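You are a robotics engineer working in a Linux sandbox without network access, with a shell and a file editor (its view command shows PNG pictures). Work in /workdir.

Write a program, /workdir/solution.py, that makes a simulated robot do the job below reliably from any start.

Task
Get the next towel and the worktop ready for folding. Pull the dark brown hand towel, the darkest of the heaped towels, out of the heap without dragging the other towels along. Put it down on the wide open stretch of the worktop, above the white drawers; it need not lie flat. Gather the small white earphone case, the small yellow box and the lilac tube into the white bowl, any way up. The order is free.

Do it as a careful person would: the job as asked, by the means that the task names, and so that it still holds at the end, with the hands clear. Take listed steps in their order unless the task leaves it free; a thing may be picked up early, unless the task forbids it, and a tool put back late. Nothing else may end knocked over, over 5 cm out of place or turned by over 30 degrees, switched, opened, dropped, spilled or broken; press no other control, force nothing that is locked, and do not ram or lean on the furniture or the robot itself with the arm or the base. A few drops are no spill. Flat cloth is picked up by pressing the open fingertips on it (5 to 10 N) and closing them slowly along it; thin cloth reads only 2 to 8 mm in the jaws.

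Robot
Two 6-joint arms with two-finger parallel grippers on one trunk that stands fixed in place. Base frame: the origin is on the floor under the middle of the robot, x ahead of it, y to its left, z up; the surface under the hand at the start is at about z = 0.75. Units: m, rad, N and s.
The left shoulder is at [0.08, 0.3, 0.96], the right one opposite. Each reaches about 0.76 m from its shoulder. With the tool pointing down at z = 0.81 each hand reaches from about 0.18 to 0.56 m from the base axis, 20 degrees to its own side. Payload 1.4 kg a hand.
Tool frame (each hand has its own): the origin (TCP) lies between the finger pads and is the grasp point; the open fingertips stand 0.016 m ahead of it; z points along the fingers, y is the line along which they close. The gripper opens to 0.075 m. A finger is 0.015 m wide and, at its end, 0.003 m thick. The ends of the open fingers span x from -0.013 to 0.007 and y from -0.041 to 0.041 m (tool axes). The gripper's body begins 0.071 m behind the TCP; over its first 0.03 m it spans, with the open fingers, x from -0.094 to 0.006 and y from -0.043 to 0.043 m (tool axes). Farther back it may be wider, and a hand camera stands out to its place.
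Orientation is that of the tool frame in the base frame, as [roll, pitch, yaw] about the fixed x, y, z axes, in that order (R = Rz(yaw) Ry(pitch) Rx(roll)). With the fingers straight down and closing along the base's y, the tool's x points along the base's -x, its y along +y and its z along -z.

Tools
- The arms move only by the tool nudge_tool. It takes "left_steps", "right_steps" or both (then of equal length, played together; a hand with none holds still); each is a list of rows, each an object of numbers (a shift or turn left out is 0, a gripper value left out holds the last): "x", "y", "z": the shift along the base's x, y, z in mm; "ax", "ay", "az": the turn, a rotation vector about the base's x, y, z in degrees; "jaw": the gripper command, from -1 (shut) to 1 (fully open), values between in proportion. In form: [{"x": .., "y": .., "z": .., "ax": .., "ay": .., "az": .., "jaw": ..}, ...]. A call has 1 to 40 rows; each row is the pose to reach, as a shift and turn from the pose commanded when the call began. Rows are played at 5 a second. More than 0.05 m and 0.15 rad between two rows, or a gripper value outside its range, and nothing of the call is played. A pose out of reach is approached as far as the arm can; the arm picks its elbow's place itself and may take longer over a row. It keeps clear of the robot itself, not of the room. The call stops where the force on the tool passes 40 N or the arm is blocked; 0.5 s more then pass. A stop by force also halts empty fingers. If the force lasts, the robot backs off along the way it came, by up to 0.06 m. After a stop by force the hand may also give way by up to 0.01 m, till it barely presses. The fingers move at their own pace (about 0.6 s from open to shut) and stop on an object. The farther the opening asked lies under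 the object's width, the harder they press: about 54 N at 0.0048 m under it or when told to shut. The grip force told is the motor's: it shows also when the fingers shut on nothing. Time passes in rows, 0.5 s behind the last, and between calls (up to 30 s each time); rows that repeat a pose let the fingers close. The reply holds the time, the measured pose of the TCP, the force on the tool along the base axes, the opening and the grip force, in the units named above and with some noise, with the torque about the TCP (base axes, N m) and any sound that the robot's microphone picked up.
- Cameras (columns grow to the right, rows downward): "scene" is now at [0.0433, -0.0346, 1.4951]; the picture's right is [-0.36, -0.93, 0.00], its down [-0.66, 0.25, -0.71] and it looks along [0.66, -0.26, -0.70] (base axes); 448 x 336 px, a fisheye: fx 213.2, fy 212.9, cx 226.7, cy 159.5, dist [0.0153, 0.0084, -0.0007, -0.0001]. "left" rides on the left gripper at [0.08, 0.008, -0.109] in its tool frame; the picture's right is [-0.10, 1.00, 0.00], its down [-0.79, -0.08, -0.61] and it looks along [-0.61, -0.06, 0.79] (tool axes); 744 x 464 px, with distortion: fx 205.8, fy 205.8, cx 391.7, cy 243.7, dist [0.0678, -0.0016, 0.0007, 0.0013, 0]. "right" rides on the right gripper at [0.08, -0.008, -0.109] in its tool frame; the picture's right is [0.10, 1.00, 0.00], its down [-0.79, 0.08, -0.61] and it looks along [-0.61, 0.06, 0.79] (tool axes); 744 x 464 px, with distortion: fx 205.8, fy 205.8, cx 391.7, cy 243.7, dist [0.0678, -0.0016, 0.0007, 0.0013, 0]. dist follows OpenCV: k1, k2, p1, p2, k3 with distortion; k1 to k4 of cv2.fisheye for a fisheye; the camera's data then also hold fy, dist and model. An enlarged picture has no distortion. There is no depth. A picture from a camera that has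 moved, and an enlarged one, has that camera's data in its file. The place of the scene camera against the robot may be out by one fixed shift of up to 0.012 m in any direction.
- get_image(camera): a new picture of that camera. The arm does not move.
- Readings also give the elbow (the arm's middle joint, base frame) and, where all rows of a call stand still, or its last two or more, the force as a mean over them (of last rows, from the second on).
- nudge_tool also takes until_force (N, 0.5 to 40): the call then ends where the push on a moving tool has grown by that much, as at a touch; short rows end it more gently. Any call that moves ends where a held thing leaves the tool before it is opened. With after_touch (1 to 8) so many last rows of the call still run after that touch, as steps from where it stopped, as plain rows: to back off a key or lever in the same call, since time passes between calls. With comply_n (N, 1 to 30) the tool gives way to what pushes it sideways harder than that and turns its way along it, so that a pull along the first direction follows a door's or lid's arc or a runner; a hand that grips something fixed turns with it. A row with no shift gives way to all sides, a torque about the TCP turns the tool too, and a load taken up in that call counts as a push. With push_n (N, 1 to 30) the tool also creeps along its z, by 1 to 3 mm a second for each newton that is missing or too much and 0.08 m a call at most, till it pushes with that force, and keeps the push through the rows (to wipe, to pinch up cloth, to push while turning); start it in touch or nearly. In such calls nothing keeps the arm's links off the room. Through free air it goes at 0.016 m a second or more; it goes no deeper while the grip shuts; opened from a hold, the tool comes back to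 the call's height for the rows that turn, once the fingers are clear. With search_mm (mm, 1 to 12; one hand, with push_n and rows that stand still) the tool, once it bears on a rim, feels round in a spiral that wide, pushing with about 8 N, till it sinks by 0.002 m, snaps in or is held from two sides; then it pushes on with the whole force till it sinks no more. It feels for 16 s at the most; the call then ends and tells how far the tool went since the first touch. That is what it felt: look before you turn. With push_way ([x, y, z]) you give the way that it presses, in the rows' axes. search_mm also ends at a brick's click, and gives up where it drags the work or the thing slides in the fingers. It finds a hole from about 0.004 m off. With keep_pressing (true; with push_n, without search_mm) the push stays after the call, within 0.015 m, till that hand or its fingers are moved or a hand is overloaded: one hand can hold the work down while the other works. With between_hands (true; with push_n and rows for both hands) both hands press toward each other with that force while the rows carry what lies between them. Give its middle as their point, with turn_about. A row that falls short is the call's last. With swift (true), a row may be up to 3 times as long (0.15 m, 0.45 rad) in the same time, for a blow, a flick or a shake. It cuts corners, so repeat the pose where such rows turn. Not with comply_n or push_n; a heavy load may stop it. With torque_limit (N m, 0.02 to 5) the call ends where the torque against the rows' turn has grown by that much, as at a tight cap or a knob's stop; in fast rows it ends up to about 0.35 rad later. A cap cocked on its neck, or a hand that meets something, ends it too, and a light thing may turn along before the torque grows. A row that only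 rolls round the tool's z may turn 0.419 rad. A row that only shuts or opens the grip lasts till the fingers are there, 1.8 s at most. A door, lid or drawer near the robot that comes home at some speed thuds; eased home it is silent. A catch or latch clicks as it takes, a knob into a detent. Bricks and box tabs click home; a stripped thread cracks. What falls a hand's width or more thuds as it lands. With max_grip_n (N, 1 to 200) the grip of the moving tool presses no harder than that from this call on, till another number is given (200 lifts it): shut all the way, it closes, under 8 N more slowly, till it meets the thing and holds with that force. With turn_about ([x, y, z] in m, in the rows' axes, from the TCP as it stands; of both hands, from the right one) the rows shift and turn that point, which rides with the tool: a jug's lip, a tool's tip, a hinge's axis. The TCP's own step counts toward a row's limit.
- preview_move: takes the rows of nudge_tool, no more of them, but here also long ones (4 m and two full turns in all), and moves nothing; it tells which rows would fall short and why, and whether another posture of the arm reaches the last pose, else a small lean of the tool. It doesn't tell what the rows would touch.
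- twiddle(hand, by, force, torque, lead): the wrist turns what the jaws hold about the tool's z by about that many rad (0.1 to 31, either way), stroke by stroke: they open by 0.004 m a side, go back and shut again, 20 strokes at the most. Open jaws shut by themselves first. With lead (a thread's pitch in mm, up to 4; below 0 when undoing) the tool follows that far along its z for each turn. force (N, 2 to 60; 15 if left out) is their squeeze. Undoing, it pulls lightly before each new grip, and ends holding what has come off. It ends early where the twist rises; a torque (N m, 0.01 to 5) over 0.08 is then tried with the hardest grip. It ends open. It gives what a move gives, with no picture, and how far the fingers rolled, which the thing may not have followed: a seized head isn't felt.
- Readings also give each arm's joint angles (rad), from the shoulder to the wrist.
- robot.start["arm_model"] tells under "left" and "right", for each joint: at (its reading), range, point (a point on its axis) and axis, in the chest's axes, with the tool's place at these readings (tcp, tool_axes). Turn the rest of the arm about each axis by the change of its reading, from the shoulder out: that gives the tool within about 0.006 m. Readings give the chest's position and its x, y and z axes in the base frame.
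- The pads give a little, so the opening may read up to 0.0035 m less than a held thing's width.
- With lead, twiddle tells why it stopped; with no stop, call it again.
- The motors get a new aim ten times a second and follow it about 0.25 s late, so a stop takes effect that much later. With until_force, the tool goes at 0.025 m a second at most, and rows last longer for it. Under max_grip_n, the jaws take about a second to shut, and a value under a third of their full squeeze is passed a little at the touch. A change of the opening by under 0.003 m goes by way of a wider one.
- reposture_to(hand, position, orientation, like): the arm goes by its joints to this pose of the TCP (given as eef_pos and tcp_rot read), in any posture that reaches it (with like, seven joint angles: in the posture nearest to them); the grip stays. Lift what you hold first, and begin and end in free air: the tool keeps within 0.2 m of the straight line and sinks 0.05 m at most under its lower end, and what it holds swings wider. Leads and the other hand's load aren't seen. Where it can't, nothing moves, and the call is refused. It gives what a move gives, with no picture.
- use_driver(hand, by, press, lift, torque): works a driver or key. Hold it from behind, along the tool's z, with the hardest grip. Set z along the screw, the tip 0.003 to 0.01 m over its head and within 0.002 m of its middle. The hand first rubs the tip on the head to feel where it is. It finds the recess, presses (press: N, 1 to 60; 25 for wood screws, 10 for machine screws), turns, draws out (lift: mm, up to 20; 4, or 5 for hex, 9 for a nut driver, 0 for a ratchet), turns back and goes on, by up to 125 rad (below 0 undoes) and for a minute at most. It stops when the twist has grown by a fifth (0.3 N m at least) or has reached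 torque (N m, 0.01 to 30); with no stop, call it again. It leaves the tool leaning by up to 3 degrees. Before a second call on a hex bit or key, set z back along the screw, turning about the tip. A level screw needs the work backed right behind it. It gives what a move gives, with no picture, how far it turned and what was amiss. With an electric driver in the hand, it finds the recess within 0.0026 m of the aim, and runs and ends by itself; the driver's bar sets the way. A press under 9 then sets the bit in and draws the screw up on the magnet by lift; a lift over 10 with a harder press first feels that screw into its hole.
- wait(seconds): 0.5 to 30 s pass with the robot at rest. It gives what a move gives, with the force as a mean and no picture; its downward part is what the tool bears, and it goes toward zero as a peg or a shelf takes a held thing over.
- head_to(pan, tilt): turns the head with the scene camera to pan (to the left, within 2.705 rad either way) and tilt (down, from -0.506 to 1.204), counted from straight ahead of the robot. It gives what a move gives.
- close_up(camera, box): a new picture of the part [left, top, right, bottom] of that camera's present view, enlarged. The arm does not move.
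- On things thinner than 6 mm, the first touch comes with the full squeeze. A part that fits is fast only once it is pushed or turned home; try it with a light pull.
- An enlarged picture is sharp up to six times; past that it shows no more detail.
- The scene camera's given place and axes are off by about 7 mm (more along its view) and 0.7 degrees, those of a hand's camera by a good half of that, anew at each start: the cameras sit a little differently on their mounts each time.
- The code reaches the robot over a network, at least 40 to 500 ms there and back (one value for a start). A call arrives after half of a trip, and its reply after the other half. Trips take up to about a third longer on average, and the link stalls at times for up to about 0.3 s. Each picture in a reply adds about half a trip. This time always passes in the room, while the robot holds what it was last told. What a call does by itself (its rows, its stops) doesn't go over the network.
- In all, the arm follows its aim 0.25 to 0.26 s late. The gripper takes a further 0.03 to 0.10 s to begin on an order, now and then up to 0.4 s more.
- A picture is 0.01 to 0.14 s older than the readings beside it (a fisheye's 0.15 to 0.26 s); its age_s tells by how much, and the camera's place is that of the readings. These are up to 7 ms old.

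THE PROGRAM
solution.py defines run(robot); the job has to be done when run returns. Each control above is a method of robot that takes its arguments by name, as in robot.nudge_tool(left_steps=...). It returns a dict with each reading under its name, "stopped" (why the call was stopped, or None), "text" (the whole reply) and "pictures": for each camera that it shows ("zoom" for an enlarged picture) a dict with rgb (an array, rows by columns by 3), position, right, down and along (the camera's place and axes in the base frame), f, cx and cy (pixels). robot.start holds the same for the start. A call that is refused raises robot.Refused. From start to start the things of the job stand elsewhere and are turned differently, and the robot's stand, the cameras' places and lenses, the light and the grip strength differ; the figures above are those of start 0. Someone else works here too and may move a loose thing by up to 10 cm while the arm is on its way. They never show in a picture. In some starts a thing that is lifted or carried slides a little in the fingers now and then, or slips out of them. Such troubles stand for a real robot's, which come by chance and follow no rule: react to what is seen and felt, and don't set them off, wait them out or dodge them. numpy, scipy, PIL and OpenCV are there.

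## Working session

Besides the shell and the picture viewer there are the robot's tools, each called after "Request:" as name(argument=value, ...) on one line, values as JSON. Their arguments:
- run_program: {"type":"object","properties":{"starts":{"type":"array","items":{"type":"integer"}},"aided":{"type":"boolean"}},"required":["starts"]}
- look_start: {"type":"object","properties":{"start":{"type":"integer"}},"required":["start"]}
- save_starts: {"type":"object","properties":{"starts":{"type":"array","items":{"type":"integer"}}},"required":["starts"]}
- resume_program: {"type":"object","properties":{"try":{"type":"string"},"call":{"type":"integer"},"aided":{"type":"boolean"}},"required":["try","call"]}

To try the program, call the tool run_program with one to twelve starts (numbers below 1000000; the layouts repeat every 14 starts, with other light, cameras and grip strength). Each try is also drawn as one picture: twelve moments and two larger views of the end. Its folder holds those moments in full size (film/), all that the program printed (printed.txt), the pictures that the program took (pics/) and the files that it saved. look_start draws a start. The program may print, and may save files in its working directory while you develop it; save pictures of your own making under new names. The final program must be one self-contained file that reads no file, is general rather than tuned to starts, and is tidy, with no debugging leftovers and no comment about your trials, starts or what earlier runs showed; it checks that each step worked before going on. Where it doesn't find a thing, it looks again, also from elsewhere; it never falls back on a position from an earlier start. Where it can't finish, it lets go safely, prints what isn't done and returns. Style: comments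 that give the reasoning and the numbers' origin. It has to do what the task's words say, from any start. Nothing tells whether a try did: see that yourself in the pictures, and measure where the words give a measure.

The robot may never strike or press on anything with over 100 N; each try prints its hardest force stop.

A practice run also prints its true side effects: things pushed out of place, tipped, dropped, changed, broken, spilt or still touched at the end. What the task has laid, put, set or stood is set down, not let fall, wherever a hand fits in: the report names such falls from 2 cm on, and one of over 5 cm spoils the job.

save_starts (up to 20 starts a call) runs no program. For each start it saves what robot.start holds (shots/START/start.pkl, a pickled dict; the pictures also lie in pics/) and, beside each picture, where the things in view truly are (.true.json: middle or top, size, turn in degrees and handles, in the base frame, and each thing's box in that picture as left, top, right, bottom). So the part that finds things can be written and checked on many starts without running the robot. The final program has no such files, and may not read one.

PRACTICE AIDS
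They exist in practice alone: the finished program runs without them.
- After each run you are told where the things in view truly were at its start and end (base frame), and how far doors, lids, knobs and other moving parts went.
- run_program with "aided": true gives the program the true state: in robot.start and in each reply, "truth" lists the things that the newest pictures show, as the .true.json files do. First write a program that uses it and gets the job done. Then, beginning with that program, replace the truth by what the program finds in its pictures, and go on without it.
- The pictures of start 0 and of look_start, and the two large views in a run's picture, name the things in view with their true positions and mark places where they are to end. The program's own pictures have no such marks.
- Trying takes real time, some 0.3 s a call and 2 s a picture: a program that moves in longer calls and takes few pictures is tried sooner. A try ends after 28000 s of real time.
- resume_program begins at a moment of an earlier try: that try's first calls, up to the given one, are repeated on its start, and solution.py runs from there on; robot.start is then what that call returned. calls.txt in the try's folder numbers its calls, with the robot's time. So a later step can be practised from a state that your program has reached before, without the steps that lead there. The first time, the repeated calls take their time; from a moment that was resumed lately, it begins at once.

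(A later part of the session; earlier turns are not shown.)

Request:
run_program(starts=[0,1,2,3,4,5,7,8,9,10,12,13], aided=true)

```text
start 0: the program ran to its end; ended at 107 s after 58 calls; force stops 0; side effects: none; picture: runs/007_start0/film.png
truly, at the start (base frame, m): dark brown hand towel middle [0.38, -0.735, 0.763], its own corners [[0.344, -0.887, 0.753], [0.214, -0.615, 0.754], [0.214, -0.685, 0.754], [0.312, -0.89, 0.759]], 27% lying open; folding top top [0.644, -0.276, 0.75], turned -135.0 degrees; white earphone case middle [0.285, -0.19, 0.763], turned -94.0 degrees; white bowl middle [0.643, -0.007, 0.781], turned -120.0 degrees; yellow plaster box middle [0.438, -0.081, 0.763], turned 50.0 degrees; lilac hand cream tube middle [0.531, -0.249, 0.758], turned 174.0 degrees; slate grey hand towel middle [0.242, -0.699, 0.816], its own corners [[0.383, -0.777, 0.837], [0.122, -0.541, 0.735], [0.052, -0.669, 0.819], [0.264, -0.922, 0.753]], 26% lying open; top white drawer unit drawer middle [0.424, -0.24, 0.639], slid to 0.0 (shut 0.0, open 0.475)
truly, at the end (base frame, m): dark brown hand towel middle [0.38, -0.735, 0.763], its own corners [[0.344, -0.887, 0.753], [0.214, -0.615, 0.754], [0.214, -0.685, 0.754], [0.312, -0.89, 0.759]], 27% lying open; folding top top [0.644, -0.276, 0.75], turned -135.0 degrees; white earphone case middle [0.636, 0.017, 0.774], turned -163.0 degrees; white bowl middle [0.643, -0.007, 0.781], turned -120.0 degrees; yellow plaster box middle [0.661, -0.027, 0.775], turned 112.0 degrees; lilac hand cream tube middle [0.622, -0.015, 0.786], turned 121.0 degrees; black brush case middle [-0.107, -0.614, 0.788], turned -135.0 degrees; clear box lid middle [-0.166, -0.666, 0.833], turned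 to -0.0 degrees (shut 0.0, open 100.0); grey make-up box middle [-0.153, -0.659, 0.786], turned -135.0 degrees; slate grey hand towel middle [0.242, -0.699, 0.816], its own corners [[0.383, -0.777, 0.837], [0.122, -0.541, 0.735], [0.052, -0.669, 0.819], [0.264, -0.922, 0.753]], 26% lying open; clear storage box middle [-0.165, -0.667, 0.79], turned -135.0 degrees; dark mauve bath towel middle [0.212, -0.769, 0.792], its own corners [[0.428, -0.809, 0.778], [-0.001, -0.757, 0.753], [0.014, -0.663, 0.808], [0.435, -0.705, 0.849]], 11% lying open; face towel carton middle [-0.206, -0.716, 0.789], turned -135.0 degrees; mauve grey bath towel middle [0.188, -0.851, 0.827], its own corners [[0.443, -0.84, 0.808], [-0.022, -0.706, 0.81], [-0.044, -0.788, 0.808], [0.432, -0.806, 0.881]], 13% lying open; black hair clip middle [-0.116, -0.873, 0.758], turned -151.0 degrees; black lipstick middle [0.099, -0.97, 0.825], turned -35.0 degrees
truly, parts that move: top white drawer unit drawer slides from 0 (shut) to 475 (open) mm: 0 at the start, 0 to 0 on the way, 0 at the end; clear box lid turns from 0 (shut) to 100 (open) degrees: -0 at the start, -0 to -0 on the way, -0 at the end; second white drawer unit drawer slides from 0 (shut) to 475 (open) mm: -0 at the start, -0 to -0 on the way, -0 at the end; third white drawer unit drawer slides from 0 (shut) to 475 (open) mm: 0 at the start, 0 to 0 on the way, 0 at the end; trolley castor turns from 0 (shut) to 360 (open) degrees: 0 at the start, 0 to 0 on the way, 0 at the end; trolley wheel turns from 0 (shut) to 360 (open) degrees: 0 at the start, 0 to 0 on the way, 0 at the end; right white cupboard door turns from 0 (shut) to 108 (open) degrees: 0 at the start, 0 to 0 on the way, 0 at the end; pale blue case lid turns from 0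 (shut) to 100 (open) degrees: -0 at the start, -0 to -0 on the way, -0 at the end
Not done: the brown towel is not on the open worktop

start 1: the program ran to its end; ended at 100 s after 63 calls; force stops 0; side effects: none; picture: runs/007_start1/film.png
truly, at the start (base frame, m): dark brown hand towel middle [0.38, -0.735, 0.763], its own corners [[0.344, -0.887, 0.753], [0.214, -0.615, 0.754], [0.214, -0.685, 0.754], [0.312, -0.89, 0.759]], 27% lying open; folding top top [0.644, -0.276, 0.75], turned -135.0 degrees; white earphone case middle [0.38, -0.197, 0.763], turned 174.0 degrees; white bowl middle [0.556, 0.002, 0.781], turned -138.0 degrees; yellow plaster box middle [0.444, -0.16, 0.763], turned 71.0 degrees; lilac hand cream tube middle [0.329, -0.117, 0.758], turned 102.0 degrees; top white drawer unit drawer middle [0.424, -0.24, 0.639], slid to 0.0 (shut 0.0, open 0.475)
truly, at the end (base frame, m): dark brown hand towel middle [0.38, -0.735, 0.763], its own corners [[0.344, -0.887, 0.753], [0.214, -0.615, 0.754], [0.214, -0.685, 0.754], [0.312, -0.89, 0.759]], 27% lying open; folding top top [0.644, -0.276, 0.75], turned -135.0 degrees; white earphone case middle [0.583, -0.005, 0.775], turned -155.0 degrees; white bowl middle [0.56, 0.003, 0.781], turned -137.0 degrees; yellow plaster box middle [0.565, 0.03, 0.776], turned 120.0 degrees; lilac hand cream tube middle [0.532, 0.016, 0.79], turned 124.0 degrees; black brush case middle [-0.107, -0.614, 0.788], turned -135.0 degrees; clear box lid middle [-0.166, -0.666, 0.833], turned to -0.0 degrees (shut 0.0, open 100.0); grey make-up box middle [-0.153, -0.659, 0.786], turned -135.0 degrees; slate grey hand towel middle [0.242, -0.699, 0.816], its own corners [[0.383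, -0.777, 0.837], [0.122, -0.541, 0.735], [0.052, -0.669, 0.819], [0.264, -0.922, 0.753]], 26% lying open; clear storage box middle [-0.165, -0.667, 0.79], turned -135.0 degrees; dark mauve bath towel middle [0.212, -0.769, 0.792], its own corners [[0.428, -0.809, 0.778], [-0.001, -0.757, 0.753], [0.014, -0.663, 0.808], [0.435, -0.705, 0.849]], 11% lying open; face towel carton middle [-0.206, -0.716, 0.789], turned -135.0 degrees; mauve grey bath towel middle [0.188, -0.851, 0.827], its own corners [[0.443, -0.84, 0.808], [-0.022, -0.706, 0.81], [-0.044, -0.788, 0.808], [0.432, -0.806, 0.881]], 13% lying open; black hair clip middle [-0.116, -0.873, 0.758], turned -151.0 degrees; black lipstick middle [0.099, -0.97, 0.825], turned -35.0 degrees
truly, parts that move: top white drawer unit drawer slides from 0 (shut) to 475 (open) mm: 0 at the start, 0 to 0 on the way, 0 at the end; clear box lid turns from 0 (shut) to 100 (open) degrees: -0 at the start, -0 to -0 on the way, -0 at the end; pale blue case lid turns from 0 (shut) to 100 (open) degrees: -0 at the start, -0 to -0 on the way, -0 at the end; second white drawer unit drawer slides from 0 (shut) to 475 (open) mm: -0 at the start, -0 to -0 on the way, -0 at the end; third white drawer unit drawer slides from 0 (shut) to 475 (open) mm: 0 at the start, 0 to 0 on the way, 0 at the end; trolley castor turns from 0 (shut) to 360 (open) degrees: 0 at the start, 0 to 0 on the way, 0 at the end; trolley wheel turns from 0 (shut) to 360 (open) degrees: 0 at the start, 0 to 0 on the way, 0 at the end; right white cupboard door turns from 0 (shut) to 108 (open) degrees: 0 at the start, 0 to 0 on the way, 0 at the end
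Not done: the brown towel is not on the open worktop

start 2: the program ran to its end; ended at 102 s after 58 calls; force stops 0; side effects: none; picture: runs/007_start2/film.png
truly, at the start (base frame, m): dark brown hand towel middle [0.274, -0.77, 0.763], its own corners [[0.238, -0.922, 0.753], [0.108, -0.651, 0.754], [0.108, -0.721, 0.754], [0.205, -0.925, 0.759]], 27% lying open; folding top top [0.537, -0.311, 0.75], turned -135.0 degrees; white earphone case middle [0.234, -0.282, 0.763], turned -80.0 degrees; white bowl middle [0.485, 0.067, 0.781], turned 85.0 degrees; yellow plaster box middle [0.353, -0.076, 0.763], turned 140.0 degrees; lilac hand cream tube middle [0.457, -0.178, 0.758], turned 129.0 degrees; top white drawer unit drawer middle [0.318, -0.275, 0.639], slid to 0.0 (shut 0.0, open 0.475)
truly, at the end (base frame, m): dark brown hand towel middle [0.274, -0.77, 0.763], its own corners [[0.238, -0.922, 0.753], [0.108, -0.651, 0.754], [0.108, -0.721, 0.754], [0.205, -0.925, 0.759]], 27% lying open; folding top top [0.537, -0.311, 0.75], turned -135.0 degrees; white earphone case middle [0.48, 0.082, 0.772], turned -157.0 degrees; white bowl middle [0.485, 0.066, 0.781], turned 86.0 degrees; yellow plaster box middle [0.491, 0.044, 0.774], turned 120.0 degrees; lilac hand cream tube middle [0.461, 0.048, 0.79], turned 108.0 degrees; slate grey hand towel middle [0.136, -0.734, 0.816], its own corners [[0.277, -0.812, 0.837], [0.016, -0.576, 0.735], [-0.055, -0.704, 0.819], [0.158, -0.957, 0.753]], 26% lying open; dark mauve bath towel middle [0.106, -0.804, 0.792], its own corners [[0.322, -0.845, 0.778], [-0.107, -0.792, 0.753], [-0.092, -0.698, 0.808], [0.329, -0.74, 0.849]], 11% lying open; black brush case middle [-0.213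, -0.649, 0.788], turned -135.0 degrees; mauve grey bath towel middle [0.081, -0.887, 0.827], its own corners [[0.337, -0.876, 0.808], [-0.129, -0.742, 0.81], [-0.151, -0.824, 0.808], [0.326, -0.841, 0.881]], 13% lying open; clear box lid middle [-0.272, -0.701, 0.833], turned to -0.0 degrees (shut 0.0, open 100.0); grey make-up box middle [-0.259, -0.694, 0.786], turned -135.0 degrees; clear storage box middle [-0.271, -0.702, 0.79], turned -135.0 degrees; face towel carton middle [-0.312, -0.752, 0.789], turned -135.0 degrees
truly, parts that move: top white drawer unit drawer slides from 0 (shut) to 475 (open) mm: 0 at the start, 0 to 0 on the way, 0 at the end; clear box lid turns from 0 (shut) to 100 (open) degrees: -0 at the start, -0 to -0 on the way, -0 at the end; second white drawer unit drawer slides from 0 (shut) to 475 (open) mm: -0 at the start, -0 to -0 on the way, -0 at the end; third white drawer unit drawer slides from 0 (shut) to 475 (open) mm: 0 at the start, 0 to 0 on the way, 0 at the end; trolley castor turns from 0 (shut) to 360 (open) degrees: 0 at the start, 0 to 0 on the way, 0 at the end; trolley wheel turns from 0 (shut) to 360 (open) degrees: 0 at the start, 0 to 0 on the way, 0 at the end; right white cupboard door turns from 0 (shut) to 108 (open) degrees: 0 at the start, 0 to 0 on the way, 0 at the end
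Not done: the brown towel is not on the open worktop

start 3: the program ran to its end; ended at 187 s after 93 calls; force stops 0; side effects: none; picture: runs/007_start3/film.png
truly, at the start (base frame, m): dark brown hand towel middle [0.309, -0.735, 0.763], its own corners [[0.274, -0.887, 0.753], [0.143, -0.615, 0.754], [0.143, -0.685, 0.754], [0.241, -0.89, 0.759]], 27% lying open; folding top top [0.573, -0.276, 0.75], turned -135.0 degrees; white earphone case middle [0.366, -0.054, 0.763], turned 166.0 degrees; white bowl middle [0.508, 0.107, 0.781], turned 44.0 degrees; yellow plaster box middle [0.327, -0.172, 0.763], turned 78.0 degrees; lilac hand cream tube middle [0.487, -0.203, 0.758], turned 178.0 degrees; top white drawer unit drawer middle [0.353, -0.24, 0.639], slid to 0.0 (shut 0.0, open 0.475); slate grey hand towel middle [0.172, -0.699, 0.816], its own corners [[0.312, -0.777, 0.837], [0.051, -0.541, 0.735], [-0.019, -0.669, 0.819], [0.194, -0.922, 0.753]], 26% lying open
truly, at the end (base frame, m): dark brown hand towel middle [0.309, -0.735, 0.763], its own corners [[0.274, -0.887, 0.753], [0.143, -0.615, 0.754], [0.143, -0.685, 0.754], [0.241, -0.89, 0.759]], 27% lying open; folding top top [0.573, -0.276, 0.75], turned -135.0 degrees; white earphone case middle [0.52, 0.123, 0.773], turned 143.0 degrees; white bowl middle [0.508, 0.107, 0.781], turned 43.0 degrees; yellow plaster box middle [0.5, 0.098, 0.771], turned -130.0 degrees; lilac hand cream tube middle [0.499, 0.11, 0.794], turned 138.0 degrees; slate grey hand towel middle [0.172, -0.699, 0.816], its own corners [[0.312, -0.777, 0.837], [0.051, -0.541, 0.735], [-0.019, -0.669, 0.819], [0.194, -0.922, 0.753]], 26% lying open; dark mauve bath towel middle [0.141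, -0.769, 0.792], its own corners [[0.357, -0.809, 0.778], [-0.071, -0.757, 0.753], [-0.057, -0.663, 0.808], [0.364, -0.705, 0.849]], 11% lying open; black brush case middle [-0.178, -0.614, 0.788], turned -135.0 degrees; mauve grey bath towel middle [0.117, -0.852, 0.827], its own corners [[0.372, -0.84, 0.808], [-0.093, -0.706, 0.81], [-0.115, -0.788, 0.808], [0.361, -0.806, 0.881]], 13% lying open; clear box lid middle [-0.237, -0.666, 0.833], turned to -0.0 degrees (shut 0.0, open 100.0); grey make-up box middle [-0.223, -0.659, 0.786], turned -135.0 degrees; clear storage box middle [-0.235, -0.667, 0.79], turned -135.0 degrees; face towel carton middle [-0.276, -0.716, 0.789], turned -135.0 degrees; black lipstick middle [0.028, -0.97, 0.825], turned -35.0 degrees; black hair clip middle [-0.187, -0.873, 0.758], turned -151.0 degrees
truly, parts that move: top white drawer unit drawer slides from 0 (shut) to 475 (open) mm: 0 at the start, 0 to 0 on the way, 0 at the end; clear box lid turns from 0 (shut) to 100 (open) degrees: -0 at the start, -0 to -0 on the way, -0 at the end; second white drawer unit drawer slides from 0 (shut) to 475 (open) mm: -0 at the start, -0 to -0 on the way, -0 at the end; third white drawer unit drawer slides from 0 (shut) to 475 (open) mm: 0 at the start, 0 to 0 on the way, 0 at the end; trolley castor turns from 0 (shut) to 360 (open) degrees: 0 at the start, 0 to 0 on the way, 0 at the end; trolley wheel turns from 0 (shut) to 360 (open) degrees: 0 at the start, 0 to 0 on the way, 0 at the end; right white cupboard door turns from 0 (shut) to 108 (open) degrees: 0 at the start, 0 to 0 on the way, 0 at the end
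white earphone case: stopped in row 6 (left hand): the held thing left the tool; the commanded pose is now the measured one
white earphone case: stopped in row 6 (right hand): the held thing left the tool; the commanded pose is now the measured one
Not done: the brown towel is not on the open worktop

start 4: the program ran to its end; ended at 100 s after 57 calls; force stops 0; side effects: none; picture: runs/007_start4/film.png
truly, at the start (base frame, m): dark brown hand towel middle [0.738, -0.401, 0.763], its own corners [[0.821, -0.534, 0.753], [0.536, -0.434, 0.754], [0.586, -0.484, 0.754], [0.799, -0.559, 0.759]], 27% lying open; folding top top [0.6, 0.11, 0.75], turned -90.0 degrees; white earphone case middle [0.369, 0.077, 0.763], turned -94.0 degrees; white bowl middle [0.34, 0.253, 0.781], turned -16.0 degrees; yellow plaster box middle [0.293, 0.108, 0.763], turned 79.0 degrees; lilac hand cream tube middle [0.466, 0.031, 0.758], turned 61.0 degrees; top white drawer unit drawer middle [0.419, -0.02, 0.639], slid to 0.0 (shut 0.0, open 0.475)
truly, at the end (base frame, m): dark brown hand towel middle [0.738, -0.401, 0.763], its own corners [[0.821, -0.534, 0.753], [0.536, -0.434, 0.754], [0.586, -0.484, 0.754], [0.799, -0.559, 0.759]], 27% lying open; folding top top [0.6, 0.11, 0.75], turned -90.0 degrees; white earphone case middle [0.342, 0.238, 0.77], turned -10.0 degrees; white bowl middle [0.34, 0.252, 0.781], turned -16.0 degrees; yellow plaster box middle [0.348, 0.273, 0.773], turned 78.0 degrees; lilac hand cream tube middle [0.365, 0.269, 0.795], turned 79.0 degrees; clear box lid middle [0.303, -0.738, 0.833], turned to -0.0 degrees (shut 0.0, open 100.0); black brush case middle [0.308, -0.66, 0.788], turned -90.0 degrees; lilac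 face cloth middle [-0.109, -0.801, 0.753], its own corners [[-0.273, -0.651, 0.753], [-0.259, -0.953, 0.753], [0.045, -0.945, 0.753], [0.031, -0.643, 0.753]], 100% lying open; grey make-up box middle [0.308, -0.724, 0.786], turned -90.0 degrees; clear storage box middle [0.305, -0.738, 0.79], turned -90.0 degrees; sponge middle [0.1, -0.9, 0.766]; face towel carton middle [0.311, -0.802, 0.789], turned -90.0 degrees; trolley castor middle [0.557, 0.583, 0.778], turned to 0.0 degrees (shut 0.0, open 360.0); trolley wheel middle [0.552, 0.583, 0.765], turned to 0.0 degrees (shut 0.0, open 360.0)
truly, parts that move: top white drawer unit drawer slides from 0 (shut) to 475 (open) mm: 0 at the start, 0 to 0 on the way, 0 at the end; clear box lid turns from 0 (shut) to 100 (open) degrees: -0 at the start, -0 to -0 on the way, -0 at the end; trolley castor turns from 0 (shut) to 360 (open) degrees: 0 at the start, 0 to 0 on the way, 0 at the end; trolley wheel turns from 0 (shut) to 360 (open) degrees: 0 at the start, 0 to 0 on the way, 0 at the end
Not done: the brown towel is not on the open worktop

start 5: the program ran to its end; ended at 103 s after 61 calls; force stops 0; side effects: none; picture: runs/007_start5/film.png
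truly, at the start (base frame, m): dark brown hand towel middle [0.274, -0.77, 0.763], its own corners [[0.238, -0.922, 0.753], [0.107, -0.651, 0.754], [0.108, -0.721, 0.754], [0.205, -0.925, 0.759]], 27% lying open; folding top top [0.537, -0.311, 0.75], turned -135.0 degrees; white earphone case middle [0.247, -0.134, 0.763], turned 66.0 degrees; white bowl middle [0.494, 0.083, 0.781], turned -142.0 degrees; yellow plaster box middle [0.334, -0.095, 0.763], turned 169.0 degrees; lilac hand cream tube middle [0.408, -0.262, 0.758], turned -147.0 degrees; top white drawer unit drawer middle [0.318, -0.275, 0.639], slid to 0.0 (shut 0.0, open 0.475)
truly, at the end (base frame, m): dark brown hand towel middle [0.274, -0.77, 0.763], its own corners [[0.238, -0.922, 0.753], [0.107, -0.651, 0.754], [0.108, -0.721, 0.754], [0.205, -0.925, 0.759]], 27% lying open; folding top top [0.537, -0.311, 0.75], turned -135.0 degrees; white earphone case middle [0.485, 0.07, 0.77], turned 146.0 degrees; white bowl middle [0.494, 0.083, 0.781], turned -142.0 degrees; yellow plaster box middle [0.502, 0.1, 0.773], turned -119.0 degrees; lilac hand cream tube middle [0.466, 0.078, 0.792], turned -30.0 degrees; slate grey hand towel middle [0.136, -0.734, 0.816], its own corners [[0.277, -0.812, 0.837], [0.016, -0.576, 0.735], [-0.055, -0.704, 0.819], [0.158, -0.957, 0.753]], 26% lying open; dark mauve bath towel middle [0.105, -0.804, 0.792], its own corners [[0.322, -0.845, 0.778], [-0.107, -0.792, 0.753], [-0.092, -0.698, 0.808], [0.329, -0.74, 0.849]], 11% lying open; black brush case middle [-0.214, -0.649, 0.788], turned -135.0 degrees; mauve grey bath towel middle [0.081, -0.887, 0.827], its own corners [[0.337, -0.876, 0.808], [-0.129, -0.742, 0.81], [-0.151, -0.824, 0.808], [0.325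, -0.841, 0.881]], 13% lying open; clear box lid middle [-0.272, -0.701, 0.833], turned to -0.0 degrees (shut 0.0, open 100.0); grey make-up box middle [-0.259, -0.694, 0.786], turned -135.0 degrees; clear storage box middle [-0.271, -0.702, 0.79], turned -135.0 degrees
truly, parts that move: top white drawer unit drawer slides from 0 (shut) to 475 (open) mm: 0 at the start, 0 to 0 on the way, 0 at the end; clear box lid turns from 0 (shut) to 100 (open) degrees: -0 at the start, -0 to -0 on the way, -0 at the end; second white drawer unit drawer slides from 0 (shut) to 475 (open) mm: -0 at the start, -0 to -0 on the way, -0 at the end; third white drawer unit drawer slides from 0 (shut) to 475 (open) mm: 0 at the start, 0 to 0 on the way, 0 at the end; trolley castor turns from 0 (shut) to 360 (open) degrees: 0 at the start, 0 to 0 on the way, 0 at the end; trolley wheel turns from 0 (shut) to 360 (open) degrees: 0 at the start, 0 to 0 on the way, 0 at the end; right white cupboard door turns from 0 (shut) to 108 (open) degrees: 0 at the start, 0 to 0 on the way, 0 at the end
Not done: the brown towel is not on the open worktop

start 7: the program ran to its end; ended at 107 s after 62 calls; force stops 0; side effects: none; picture: runs/007_start7/film.png
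truly, at the start (base frame, m): dark brown hand towel middle [0.345, -0.77, 0.763], its own corners [[0.309, -0.922, 0.753], [0.178, -0.651, 0.754], [0.178, -0.721, 0.754], [0.276, -0.925, 0.759]], 27% lying open; folding top top [0.608, -0.311, 0.75], turned -135.0 degrees; white earphone case middle [0.344, -0.177, 0.763], turned -49.0 degrees; white bowl middle [0.53, 0.065, 0.781], turned -146.0 degrees; yellow plaster box middle [0.388, -0.05, 0.763], turned 98.0 degrees; lilac hand cream tube middle [0.47, -0.182, 0.758], turned -49.0 degrees; top white drawer unit drawer middle [0.388, -0.275, 0.639], slid to 0.0 (shut 0.0, open 0.475)
truly, at the end (base frame, m): dark brown hand towel middle [0.345, -0.77, 0.763], its own corners [[0.309, -0.922, 0.753], [0.178, -0.651, 0.754], [0.178, -0.721, 0.754], [0.276, -0.925, 0.759]], 27% lying open; folding top top [0.608, -0.311, 0.75], turned -135.0 degrees; white earphone case middle [0.521, 0.053, 0.77], turned -27.0 degrees; white bowl middle [0.53, 0.065, 0.781], turned -146.0 degrees; yellow plaster box middle [0.554, 0.076, 0.776], turned 68.0 degrees; lilac hand cream tube middle [0.498, 0.063, 0.792], turned -67.0 degrees; black brush case middle [-0.143, -0.649, 0.788], turned -135.0 degrees; slate grey hand towel middle [0.207, -0.734, 0.816], its own corners [[0.348, -0.812, 0.837], [0.087, -0.576, 0.735], [0.016, -0.704, 0.819], [0.229, -0.957, 0.753]], 26% lying open; clear box lid middle [-0.201, -0.701, 0.833], turned to -0.0 degrees (shut 0.0, open 100.0); grey make-up box middle [-0.188, -0.694, 0.786], turned -135.0 degrees; dark mauve bath towel middle [0.176, -0.804, 0.792], its own corners [[0.393, -0.845, 0.778], [-0.036, -0.792, 0.753], [-0.021, -0.698, 0.808], [0.399, -0.74, 0.849]],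 11% lying open; clear storage box middle [-0.2, -0.702, 0.79], turned -135.0 degrees; mauve grey bath towel middle [0.152, -0.887, 0.827], its own corners [[0.408, -0.876, 0.808], [-0.058, -0.742, 0.81], [-0.08, -0.824, 0.808], [0.396, -0.841, 0.881]], 13% lying open; face towel carton middle [-0.241, -0.752, 0.789], turned -135.0 degrees; black hair clip middle [-0.151, -0.908, 0.758], turned -151.0 degrees
truly, parts that move: top white drawer unit drawer slides from 0 (shut) to 475 (open) mm: 0 at the start, 0 to 0 on the way, 0 at the end; clear box lid turns from 0 (shut) to 100 (open) degrees: -0 at the start, -0 to -0 on the way, -0 at the end; second white drawer unit drawer slides from 0 (shut) to 475 (open) mm: -0 at the start, -0 to -0 on the way, -0 at the end; trolley castor turns from 0 (shut) to 360 (open) degrees: 0 at the start, 0 to 0 on the way, 0 at the end; trolley wheel turns from 0 (shut) to 360 (open) degrees: 0 at the start, 0 to 0 on the way, 0 at the end; third white drawer unit drawer slides from 0 (shut) to 475 (open) mm: 0 at the start, 0 to 0 on the way, 0 at the end; right white cupboard door turns from 0 (shut) to 108 (open) degrees: 0 at the start, 0 to 0 on the way, 0 at the end
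Not done: the brown towel is not on the open worktop

start 8: the program ran to its end; ended at 128 s after 66 calls; force stops 0; side effects: none; picture: runs/007_start8/film.png
truly, at the start (base frame, m): dark brown hand towel middle [0.309, -0.735, 0.763], its own corners [[0.274, -0.887, 0.753], [0.143, -0.615, 0.754], [0.143, -0.685, 0.754], [0.241, -0.89, 0.759]], 27% lying open; folding top top [0.573, -0.276, 0.75], turned -135.0 degrees; white earphone case middle [0.3, -0.171, 0.763], turned 60.0 degrees; white bowl middle [0.481, 0.03, 0.781], turned 47.0 degrees; yellow plaster box middle [0.374, -0.064, 0.763], turned -139.0 degrees; lilac hand cream tube middle [0.391, -0.184, 0.758], turned -147.0 degrees; top white drawer unit drawer middle [0.353, -0.24, 0.639], slid to 0.0 (shut 0.0, open 0.475)
truly, at the end (base frame, m): dark brown hand towel middle [0.309, -0.735, 0.763], its own corners [[0.274, -0.887, 0.753], [0.143, -0.615, 0.754], [0.143, -0.685, 0.754], [0.241, -0.89, 0.759]], 27% lying open; folding top top [0.573, -0.276, 0.75], turned -135.0 degrees; white earphone case middle [0.463, 0.052, 0.774], turned 38.0 degrees; white bowl middle [0.481, 0.03, 0.781], turned 47.0 degrees; yellow plaster box middle [0.478, 0.005, 0.774], turned -88.0 degrees; lilac hand cream tube middle [0.448, 0.02, 0.796], turned -47.0 degrees; slate grey hand towel middle [0.172, -0.699, 0.816], its own corners [[0.312, -0.777, 0.837], [0.051, -0.541, 0.735], [-0.019, -0.669, 0.819], [0.194, -0.922, 0.753]], 26% lying open; dark mauve bath towel middle [0.141, -0.769, 0.792], its own corners [[0.357, -0.809, 0.778], [-0.071, -0.757, 0.753], [-0.057, -0.663, 0.808], [0.364, -0.705, 0.849]], 11% lying open; black brush case middle [-0.178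, -0.614, 0.788], turned -135.0 degrees; mauve grey bath towel middle [0.117, -0.852, 0.827], its own corners [[0.372, -0.84, 0.808], [-0.093, -0.706, 0.81], [-0.115, -0.788, 0.808], [0.361, -0.806, 0.881]], 13% lying open; clear box lid middle [-0.237, -0.666, 0.833], turned to -0.0 degrees (shut 0.0, open 100.0); grey make-up box middle [-0.223, -0.659, 0.786], turned -135.0 degrees; clear storage box middle [-0.235, -0.667, 0.79], turned -135.0 degrees; face towel carton middle [-0.276, -0.716, 0.789], turned -135.0 degrees; black lipstick middle [0.028, -0.97, 0.825], turned -35.0 degrees; black hair clip middle [-0.187, -0.873, 0.758], turned -151.0 degrees
truly, parts that move: top white drawer unit drawer slides from 0 (shut) to 475 (open) mm: 0 at the start, 0 to 0 on the way, 0 at the end; clear box lid turns from 0 (shut) to 100 (open) degrees: -0 at the start, -0 to -0 on the way, -0 at the end; second white drawer unit drawer slides from 0 (shut) to 475 (open) mm: -0 at the start, -0 to -0 on the way, -0 at the end; third white drawer unit drawer slides from 0 (shut) to 475 (open) mm: 0 at the start, 0 to 0 on the way, 0 at the end; trolley castor turns from 0 (shut) to 360 (open) degrees: 0 at the start, 0 to 0 on the way, 0 at the end; trolley wheel turns from 0 (shut) to 360 (open) degrees: 0 at the start, 0 to 0 on the way, 0 at the end; right white cupboard door turns from 0 (shut) to 108 (open) degrees: 0 at the start, 0 to 0 on the way, 0 at the end
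lilac tube: the lilac tube lies out of the left hand's reach
Not done: the brown towel is not on the open worktop

start 9: the program ran to its end; ended at 96 s after 58 calls; force stops 0; side effects: none; picture: runs/007_start9/film.png
truly, at the start (base frame, m): dark brown hand towel middle [0.309, -0.735, 0.763], its own corners [[0.274, -0.887, 0.753], [0.143, -0.615, 0.754], [0.143, -0.685, 0.754], [0.241, -0.89, 0.759]], 27% lying open; folding top top [0.573, -0.276, 0.75], turned -135.0 degrees; white earphone case middle [0.249, -0.222, 0.763], turned -42.0 degrees; white bowl middle [0.511, 0.038, 0.781], turned -175.0 degrees; yellow plaster box middle [0.361, -0.047, 0.763], turned -117.0 degrees; lilac hand cream tube middle [0.306, -0.156, 0.758], turned 167.0 degrees; top white drawer unit drawer middle [0.353, -0.24, 0.639], slid to 0.0 (shut 0.0, open 0.475); slate grey hand towel middle [0.172, -0.699, 0.816], its own corners [[0.312, -0.777, 0.837], [0.051, -0.541, 0.735], [-0.019, -0.669, 0.819], [0.194, -0.922, 0.753]], 26% lying open
truly, at the end (base frame, m): dark brown hand towel middle [0.309, -0.735, 0.763], its own corners [[0.274, -0.887, 0.753], [0.143, -0.615, 0.754], [0.143, -0.685, 0.754], [0.241, -0.89, 0.759]], 27% lying open; folding top top [0.573, -0.276, 0.75], turned -135.0 degrees; white earphone case middle [0.524, 0.034, 0.772], turned 39.0 degrees; white bowl middle [0.511, 0.038, 0.781], turned -175.0 degrees; yellow plaster box middle [0.506, 0.072, 0.778], turned -83.0 degrees; lilac hand cream tube middle [0.516, 0.032, 0.793], turned -96.0 degrees; slate grey hand towel middle [0.172, -0.699, 0.816], its own corners [[0.312, -0.777, 0.837], [0.051, -0.541, 0.735], [-0.019, -0.669, 0.819], [0.194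, -0.922, 0.753]], 26% lying open; dark mauve bath towel middle [0.141, -0.769, 0.792], its own corners [[0.357, -0.809, 0.778], [-0.071, -0.757, 0.753], [-0.057, -0.663, 0.808], [0.364, -0.705, 0.849]], 11% lying open; black brush case middle [-0.178, -0.614, 0.788], turned -135.0 degrees; mauve grey bath towel middle [0.117, -0.852, 0.827], its own corners [[0.372, -0.84, 0.808], [-0.093, -0.706, 0.81], [-0.115, -0.788, 0.808], [0.361, -0.806, 0.881]], 13% lying open; clear box lid middle [-0.237, -0.666, 0.833], turned to -0.0 degrees (shut 0.0, open 100.0); grey make-up box middle [-0.223, -0.659, 0.786], turned -135.0 degrees; clear storage box middle [-0.235, -0.667, 0.79], turned -135.0 degrees; face towel carton middle [-0.276, -0.716, 0.789], turned -135.0 degrees; black lipstick middle [0.028, -0.97, 0.825], turned -35.0 degrees; black hair clip middle [-0.187, -0.873, 0.758], turned -151.0 degrees
truly, parts that move: top white drawer unit drawer slides from 0 (shut) to 475 (open) mm: 0 at the start, 0 to 0 on the way, 0 at the end; clear box lid turns from 0 (shut) to 100 (open) degrees: -0 at the start, -0 to -0 on the way, -0 at the end; second white drawer unit drawer slides from 0 (shut) to 475 (open) mm: -0 at the start, -0 to -0 on the way, -0 at the end; third white drawer unit drawer slides from 0 (shut) to 475 (open) mm: 0 at the start, 0 to 0 on the way, 0 at the end; trolley castor turns from 0 (shut) to 360 (open) degrees: 0 at the start, 0 to 0 on the way, 0 at the end; trolley wheel turns from 0 (shut) to 360 (open) degrees: 0 at the start, 0 to 0 on the way, 0 at the end; right white cupboard door turns from 0 (shut) to 108 (open) degrees: 0 at the start, 0 to 0 on the way, 0 at the end
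Not done: the brown towel is not on the open worktop

start 10: the program ran to its end; ended at 214 s after 153 calls; force stops 0; side effects: none; picture: runs/007_start10/film.png
truly, at the start (base frame, m): dark brown hand towel middle [0.309, -0.806, 0.763], its own corners [[0.274, -0.958, 0.753], [0.143, -0.686, 0.754], [0.143, -0.756, 0.754], [0.241, -0.961, 0.759]], 27% lying open; folding top top [0.573, -0.346, 0.75], turned -135.0 degrees; white earphone case middle [0.267, -0.209, 0.763], turned -157.0 degrees; white bowl middle [0.547, -0.043, 0.781], turned 47.0 degrees; yellow plaster box middle [0.391, -0.151, 0.763], turned 38.0 degrees; lilac hand cream tube middle [0.457, -0.22, 0.758], turned 23.0 degrees; top white drawer unit drawer middle [0.353, -0.31, 0.639], slid to 0.0 (shut 0.0, open 0.475)
truly, at the end (base frame, m): dark brown hand towel middle [0.309, -0.806, 0.763], its own corners [[0.274, -0.958, 0.753], [0.143, -0.686, 0.754], [0.143, -0.756, 0.754], [0.241, -0.961, 0.759]], 27% lying open; folding top top [0.573, -0.346, 0.75], turned -135.0 degrees; white earphone case middle [0.193, -0.23, 0.763], turned -160.0 degrees; white bowl middle [0.546, -0.04, 0.781], turned 47.0 degrees; yellow plaster box middle [0.545, -0.016, 0.774], turned 116.0 degrees; lilac hand cream tube middle [0.566, -0.047, 0.77], turned 116.0 degrees; slate grey hand towel middle [0.172, -0.77, 0.816], its own corners [[0.312, -0.848, 0.837], [0.051, -0.611, 0.735], [-0.019, -0.74, 0.819], [0.194, -0.993, 0.753]], 26% lying open; black brush case middle [-0.178, -0.685, 0.788], turned -135.0 degrees; dark mauve bath towel middle [0.141, -0.84, 0.792], its own corners [[0.357, -0.88, 0.778], [-0.071, -0.828, 0.753], [-0.056, -0.733, 0.808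], [0.364, -0.775, 0.849]], 11% lying open; clear box lid middle [-0.237, -0.736, 0.833], turned to -0.0 degrees (shut 0.0, open 100.0); grey make-up box middle [-0.223, -0.73, 0.786], turned -135.0 degrees; mauve grey bath towel middle [0.117, -0.922, 0.827], its own corners [[0.372, -0.911, 0.808], [-0.093, -0.777, 0.81], [-0.115, -0.859, 0.808], [0.361, -0.877, 0.881]], 13% lying open; clear storage box middle [-0.235, -0.738, 0.79], turned -135.0 degrees; face towel carton middle [-0.276, -0.787, 0.789], turned -135.0 degrees
truly, parts that move: top white drawer unit drawer slides from 0 (shut) to 475 (open) mm: 0 at the start, 0 to 0 on the way, 0 at the end; clear box lid turns from 0 (shut) to 100 (open) degrees: -0 at the start, -0 to -0 on the way, -0 at the end; second white drawer unit drawer slides from 0 (shut) to 475 (open) mm: -0 at the start, -0 to -0 on the way, -0 at the end; trolley wheel turns from 0 (shut) to 360 (open) degrees: 0 at the start, 0 to 0 on the way, 0 at the end; trolley castor turns from 0 (shut) to 360 (open) degrees: 0 at the start, 0 to 0 on the way, 0 at the end; right white cupboard door turns from 0 (shut) to 108 (open) degrees: 0 at the start, 0 to 0 on the way, 0 at the end; third white drawer unit drawer slides from 0 (shut) to 475 (open) mm: 0 at the start, 0 to 0 on the way, 0 at the end
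white earphone case: the right arm fell short
white earphone case: the white earphone case is not under the hand
white earphone case: the white earphone case does not lie still
white earphone case: the white earphone case does not lie still
white earphone case: the white earphone case does not lie still
Not done: the white earphone case is not in the bowl; the brown towel is not on the open worktop

start 12: the program ran to its end; ended at 146 s after 77 calls; force stops 0; side effects: none; picture: runs/007_start12/film.png
truly, at the start (base frame, m): dark brown hand towel middle [0.309, -0.735, 0.763], its own corners [[0.274, -0.887, 0.753], [0.143, -0.615, 0.754], [0.143, -0.685, 0.754], [0.241, -0.89, 0.759]], 27% lying open; folding top top [0.573, -0.276, 0.75], turned -135.0 degrees; white earphone case middle [0.391, -0.107, 0.763], turned 41.0 degrees; white bowl middle [0.52, 0.151, 0.781], turned -58.0 degrees; yellow plaster box middle [0.336, -0.057, 0.763], turned 147.0 degrees; lilac hand cream tube middle [0.508, -0.115, 0.758], turned 22.0 degrees; top white drawer unit drawer middle [0.353, -0.24, 0.639], slid to 0.0 (shut 0.0, open 0.475)
truly, at the end (base frame, m): dark brown hand towel middle [0.309, -0.735, 0.763], its own corners [[0.274, -0.887, 0.753], [0.143, -0.615, 0.754], [0.143, -0.685, 0.754], [0.241, -0.89, 0.759]], 27% lying open; folding top top [0.573, -0.276, 0.75], turned -135.0 degrees; white earphone case middle [0.521, 0.137, 0.77], turned 33.0 degrees; white bowl middle [0.521, 0.15, 0.781], turned -58.0 degrees; yellow plaster box middle [0.517, 0.175, 0.774], turned -68.0 degrees; lilac hand cream tube middle [0.498, 0.127, 0.792], turned -59.0 degrees; slate grey hand towel middle [0.172, -0.699, 0.816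], its own corners [[0.312, -0.777, 0.837], [0.051, -0.541, 0.735], [-0.019, -0.669, 0.819], [0.194, -0.922, 0.753]], 26% lying open; dark mauve bath towel middle [0.141, -0.769, 0.792], its own corners [[0.357, -0.809, 0.778], [-0.071, -0.757, 0.753], [-0.057, -0.663, 0.808], [0.364, -0.705, 0.849]], 11% lying open; black brush case middle [-0.178, -0.614, 0.788], turned -135.0 degrees; mauve grey bath towel middle [0.117, -0.852, 0.827], its own corners [[0.372, -0.84, 0.808], [-0.093, -0.706, 0.81], [-0.115, -0.788, 0.808], [0.361, -0.806, 0.881]], 13% lying open; clear box lid middle [-0.237, -0.666, 0.833], turned to -0.0 degrees (shut 0.0, open 100.0); grey make-up box middle [-0.223, -0.659, 0.786], turned -135.0 degrees; clear storage box middle [-0.235, -0.667, 0.79], turned -135.0 degrees; face towel carton middle [-0.276, -0.716, 0.789], turned -135.0 degrees; black lipstick middle [0.028, -0.97, 0.825], turned -35.0 degrees; black hair clip middle [-0.187, -0.873, 0.758], turned -151.0 degrees
truly, parts that move: top white drawer unit drawer slides from 0 (shut) to 475 (open) mm: 0 at the start, 0 to 0 on the way, 0 at the end; clear box lid turns from 0 (shut) to 100 (open) degrees: -0 at the start, -0 to -0 on the way, -0 at the end; second white drawer unit drawer slides from 0 (shut) to 475 (open) mm: -0 at the start, -0 to -0 on the way, -0 at the end; third white drawer unit drawer slides from 0 (shut) to 475 (open) mm: 0 at the start, 0 to 0 on the way, 0 at the end; trolley castor turns from 0 (shut) to 360 (open) degrees: 0 at the start, 0 to 0 on the way, 0 at the end; trolley wheel turns from 0 (shut) to 360 (open) degrees: 0 at the start, 0 to 0 on the way, 0 at the end; right white cupboard door turns from 0 (shut) to 108 (open) degrees: 0 at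 the start, 0 to 0 on the way, 0 at the end
white earphone case: stopped in row 6 (left hand): the held thing left the tool; the commanded pose is now the measured one
Not done: the brown towel is not on the open worktop

start 13: the program ran to its end; ended at 102 s after 59 calls; force stops 0; side effects: none; picture: runs/007_start13/film.png
truly, at the start (base frame, m): dark brown hand towel middle [0.274, -0.77, 0.763], its own corners [[0.238, -0.922, 0.753], [0.107, -0.651, 0.754], [0.108, -0.721, 0.754], [0.205, -0.925, 0.759]], 27% lying open; folding top top [0.537, -0.311, 0.75], turned -135.0 degrees; white earphone case middle [0.319, -0.066, 0.763], turned 61.0 degrees; white bowl middle [0.506, 0.062, 0.781], turned 68.0 degrees; yellow plaster box middle [0.308, -0.165, 0.763], turned 118.0 degrees; lilac hand cream tube middle [0.442, -0.22, 0.758], turned 7.0 degrees; top white drawer unit drawer middle [0.318, -0.275, 0.639], slid to 0.0 (shut 0.0, open 0.475)
truly, at the end (base frame, m): dark brown hand towel middle [0.274, -0.77, 0.763], its own corners [[0.238, -0.922, 0.753], [0.107, -0.651, 0.754], [0.108, -0.721, 0.754], [0.205, -0.925, 0.759]], 27% lying open; folding top top [0.537, -0.311, 0.75], turned -135.0 degrees; white earphone case middle [0.515, 0.052, 0.772], turned 179.0 degrees; white bowl middle [0.506, 0.062, 0.781], turned 69.0 degrees; yellow plaster box middle [0.5, 0.094, 0.777], turned 124.0 degrees; lilac hand cream tube middle [0.482, 0.082, 0.796], turned -46.0 degrees; slate grey hand towel middle [0.136, -0.734, 0.816], its own corners [[0.277, -0.812, 0.837], [0.016, -0.576, 0.735], [-0.055, -0.704, 0.819], [0.158, -0.957, 0.753]], 26% lying open; dark mauve bath towel middle [0.105, -0.804, 0.792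], its own corners [[0.322, -0.845, 0.778], [-0.107, -0.792, 0.753], [-0.092, -0.698, 0.808], [0.329, -0.74, 0.849]], 11% lying open; black brush case middle [-0.214, -0.649, 0.788], turned -135.0 degrees; mauve grey bath towel middle [0.081, -0.887, 0.827], its own corners [[0.337, -0.876, 0.808], [-0.129, -0.742, 0.81], [-0.151, -0.824, 0.808], [0.325, -0.841, 0.881]], 13% lying open; clear box lid middle [-0.272, -0.701, 0.833], turned to -0.0 degrees (shut 0.0, open 100.0); grey make-up box middle [-0.259, -0.694, 0.786], turned -135.0 degrees; clear storage box middle [-0.271, -0.702, 0.79], turned -135.0 degrees; face towel carton middle [-0.312, -0.752, 0.789], turned -135.0 degrees; black lipstick middle [-0.007, -1.006, 0.825], turned -35.0 degrees
truly, parts that move: top white drawer unit drawer slides from 0 (shut) to 475 (open) mm: 0 at the start, 0 to 0 on the way, 0 at the end; clear box lid turns from 0 (shut) to 100 (open) degrees: -0 at the start, -0 to -0 on the way, -0 at the end; second white drawer unit drawer slides from 0 (shut) to 475 (open) mm: -0 at the start, -0 to -0 on the way, -0 at the end; trolley castor turns from 0 (shut) to 360 (open) degrees: 0 at the start, 0 to 0 on the way, 0 at the end; trolley wheel turns from 0 (shut) to 360 (open) degrees: 0 at the start, 0 to 0 on the way, 0 at the end; third white drawer unit drawer slides from 0 (shut) to 475 (open) mm: 0 at the start, 0 to 0 on the way, 0 at the end; right white cupboard door turns from 0 (shut) to 108 (open) degrees: 0 at the start, 0 to 0 on the way, 0 at the end
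Not done: the brown towel is not on the open worktop
```

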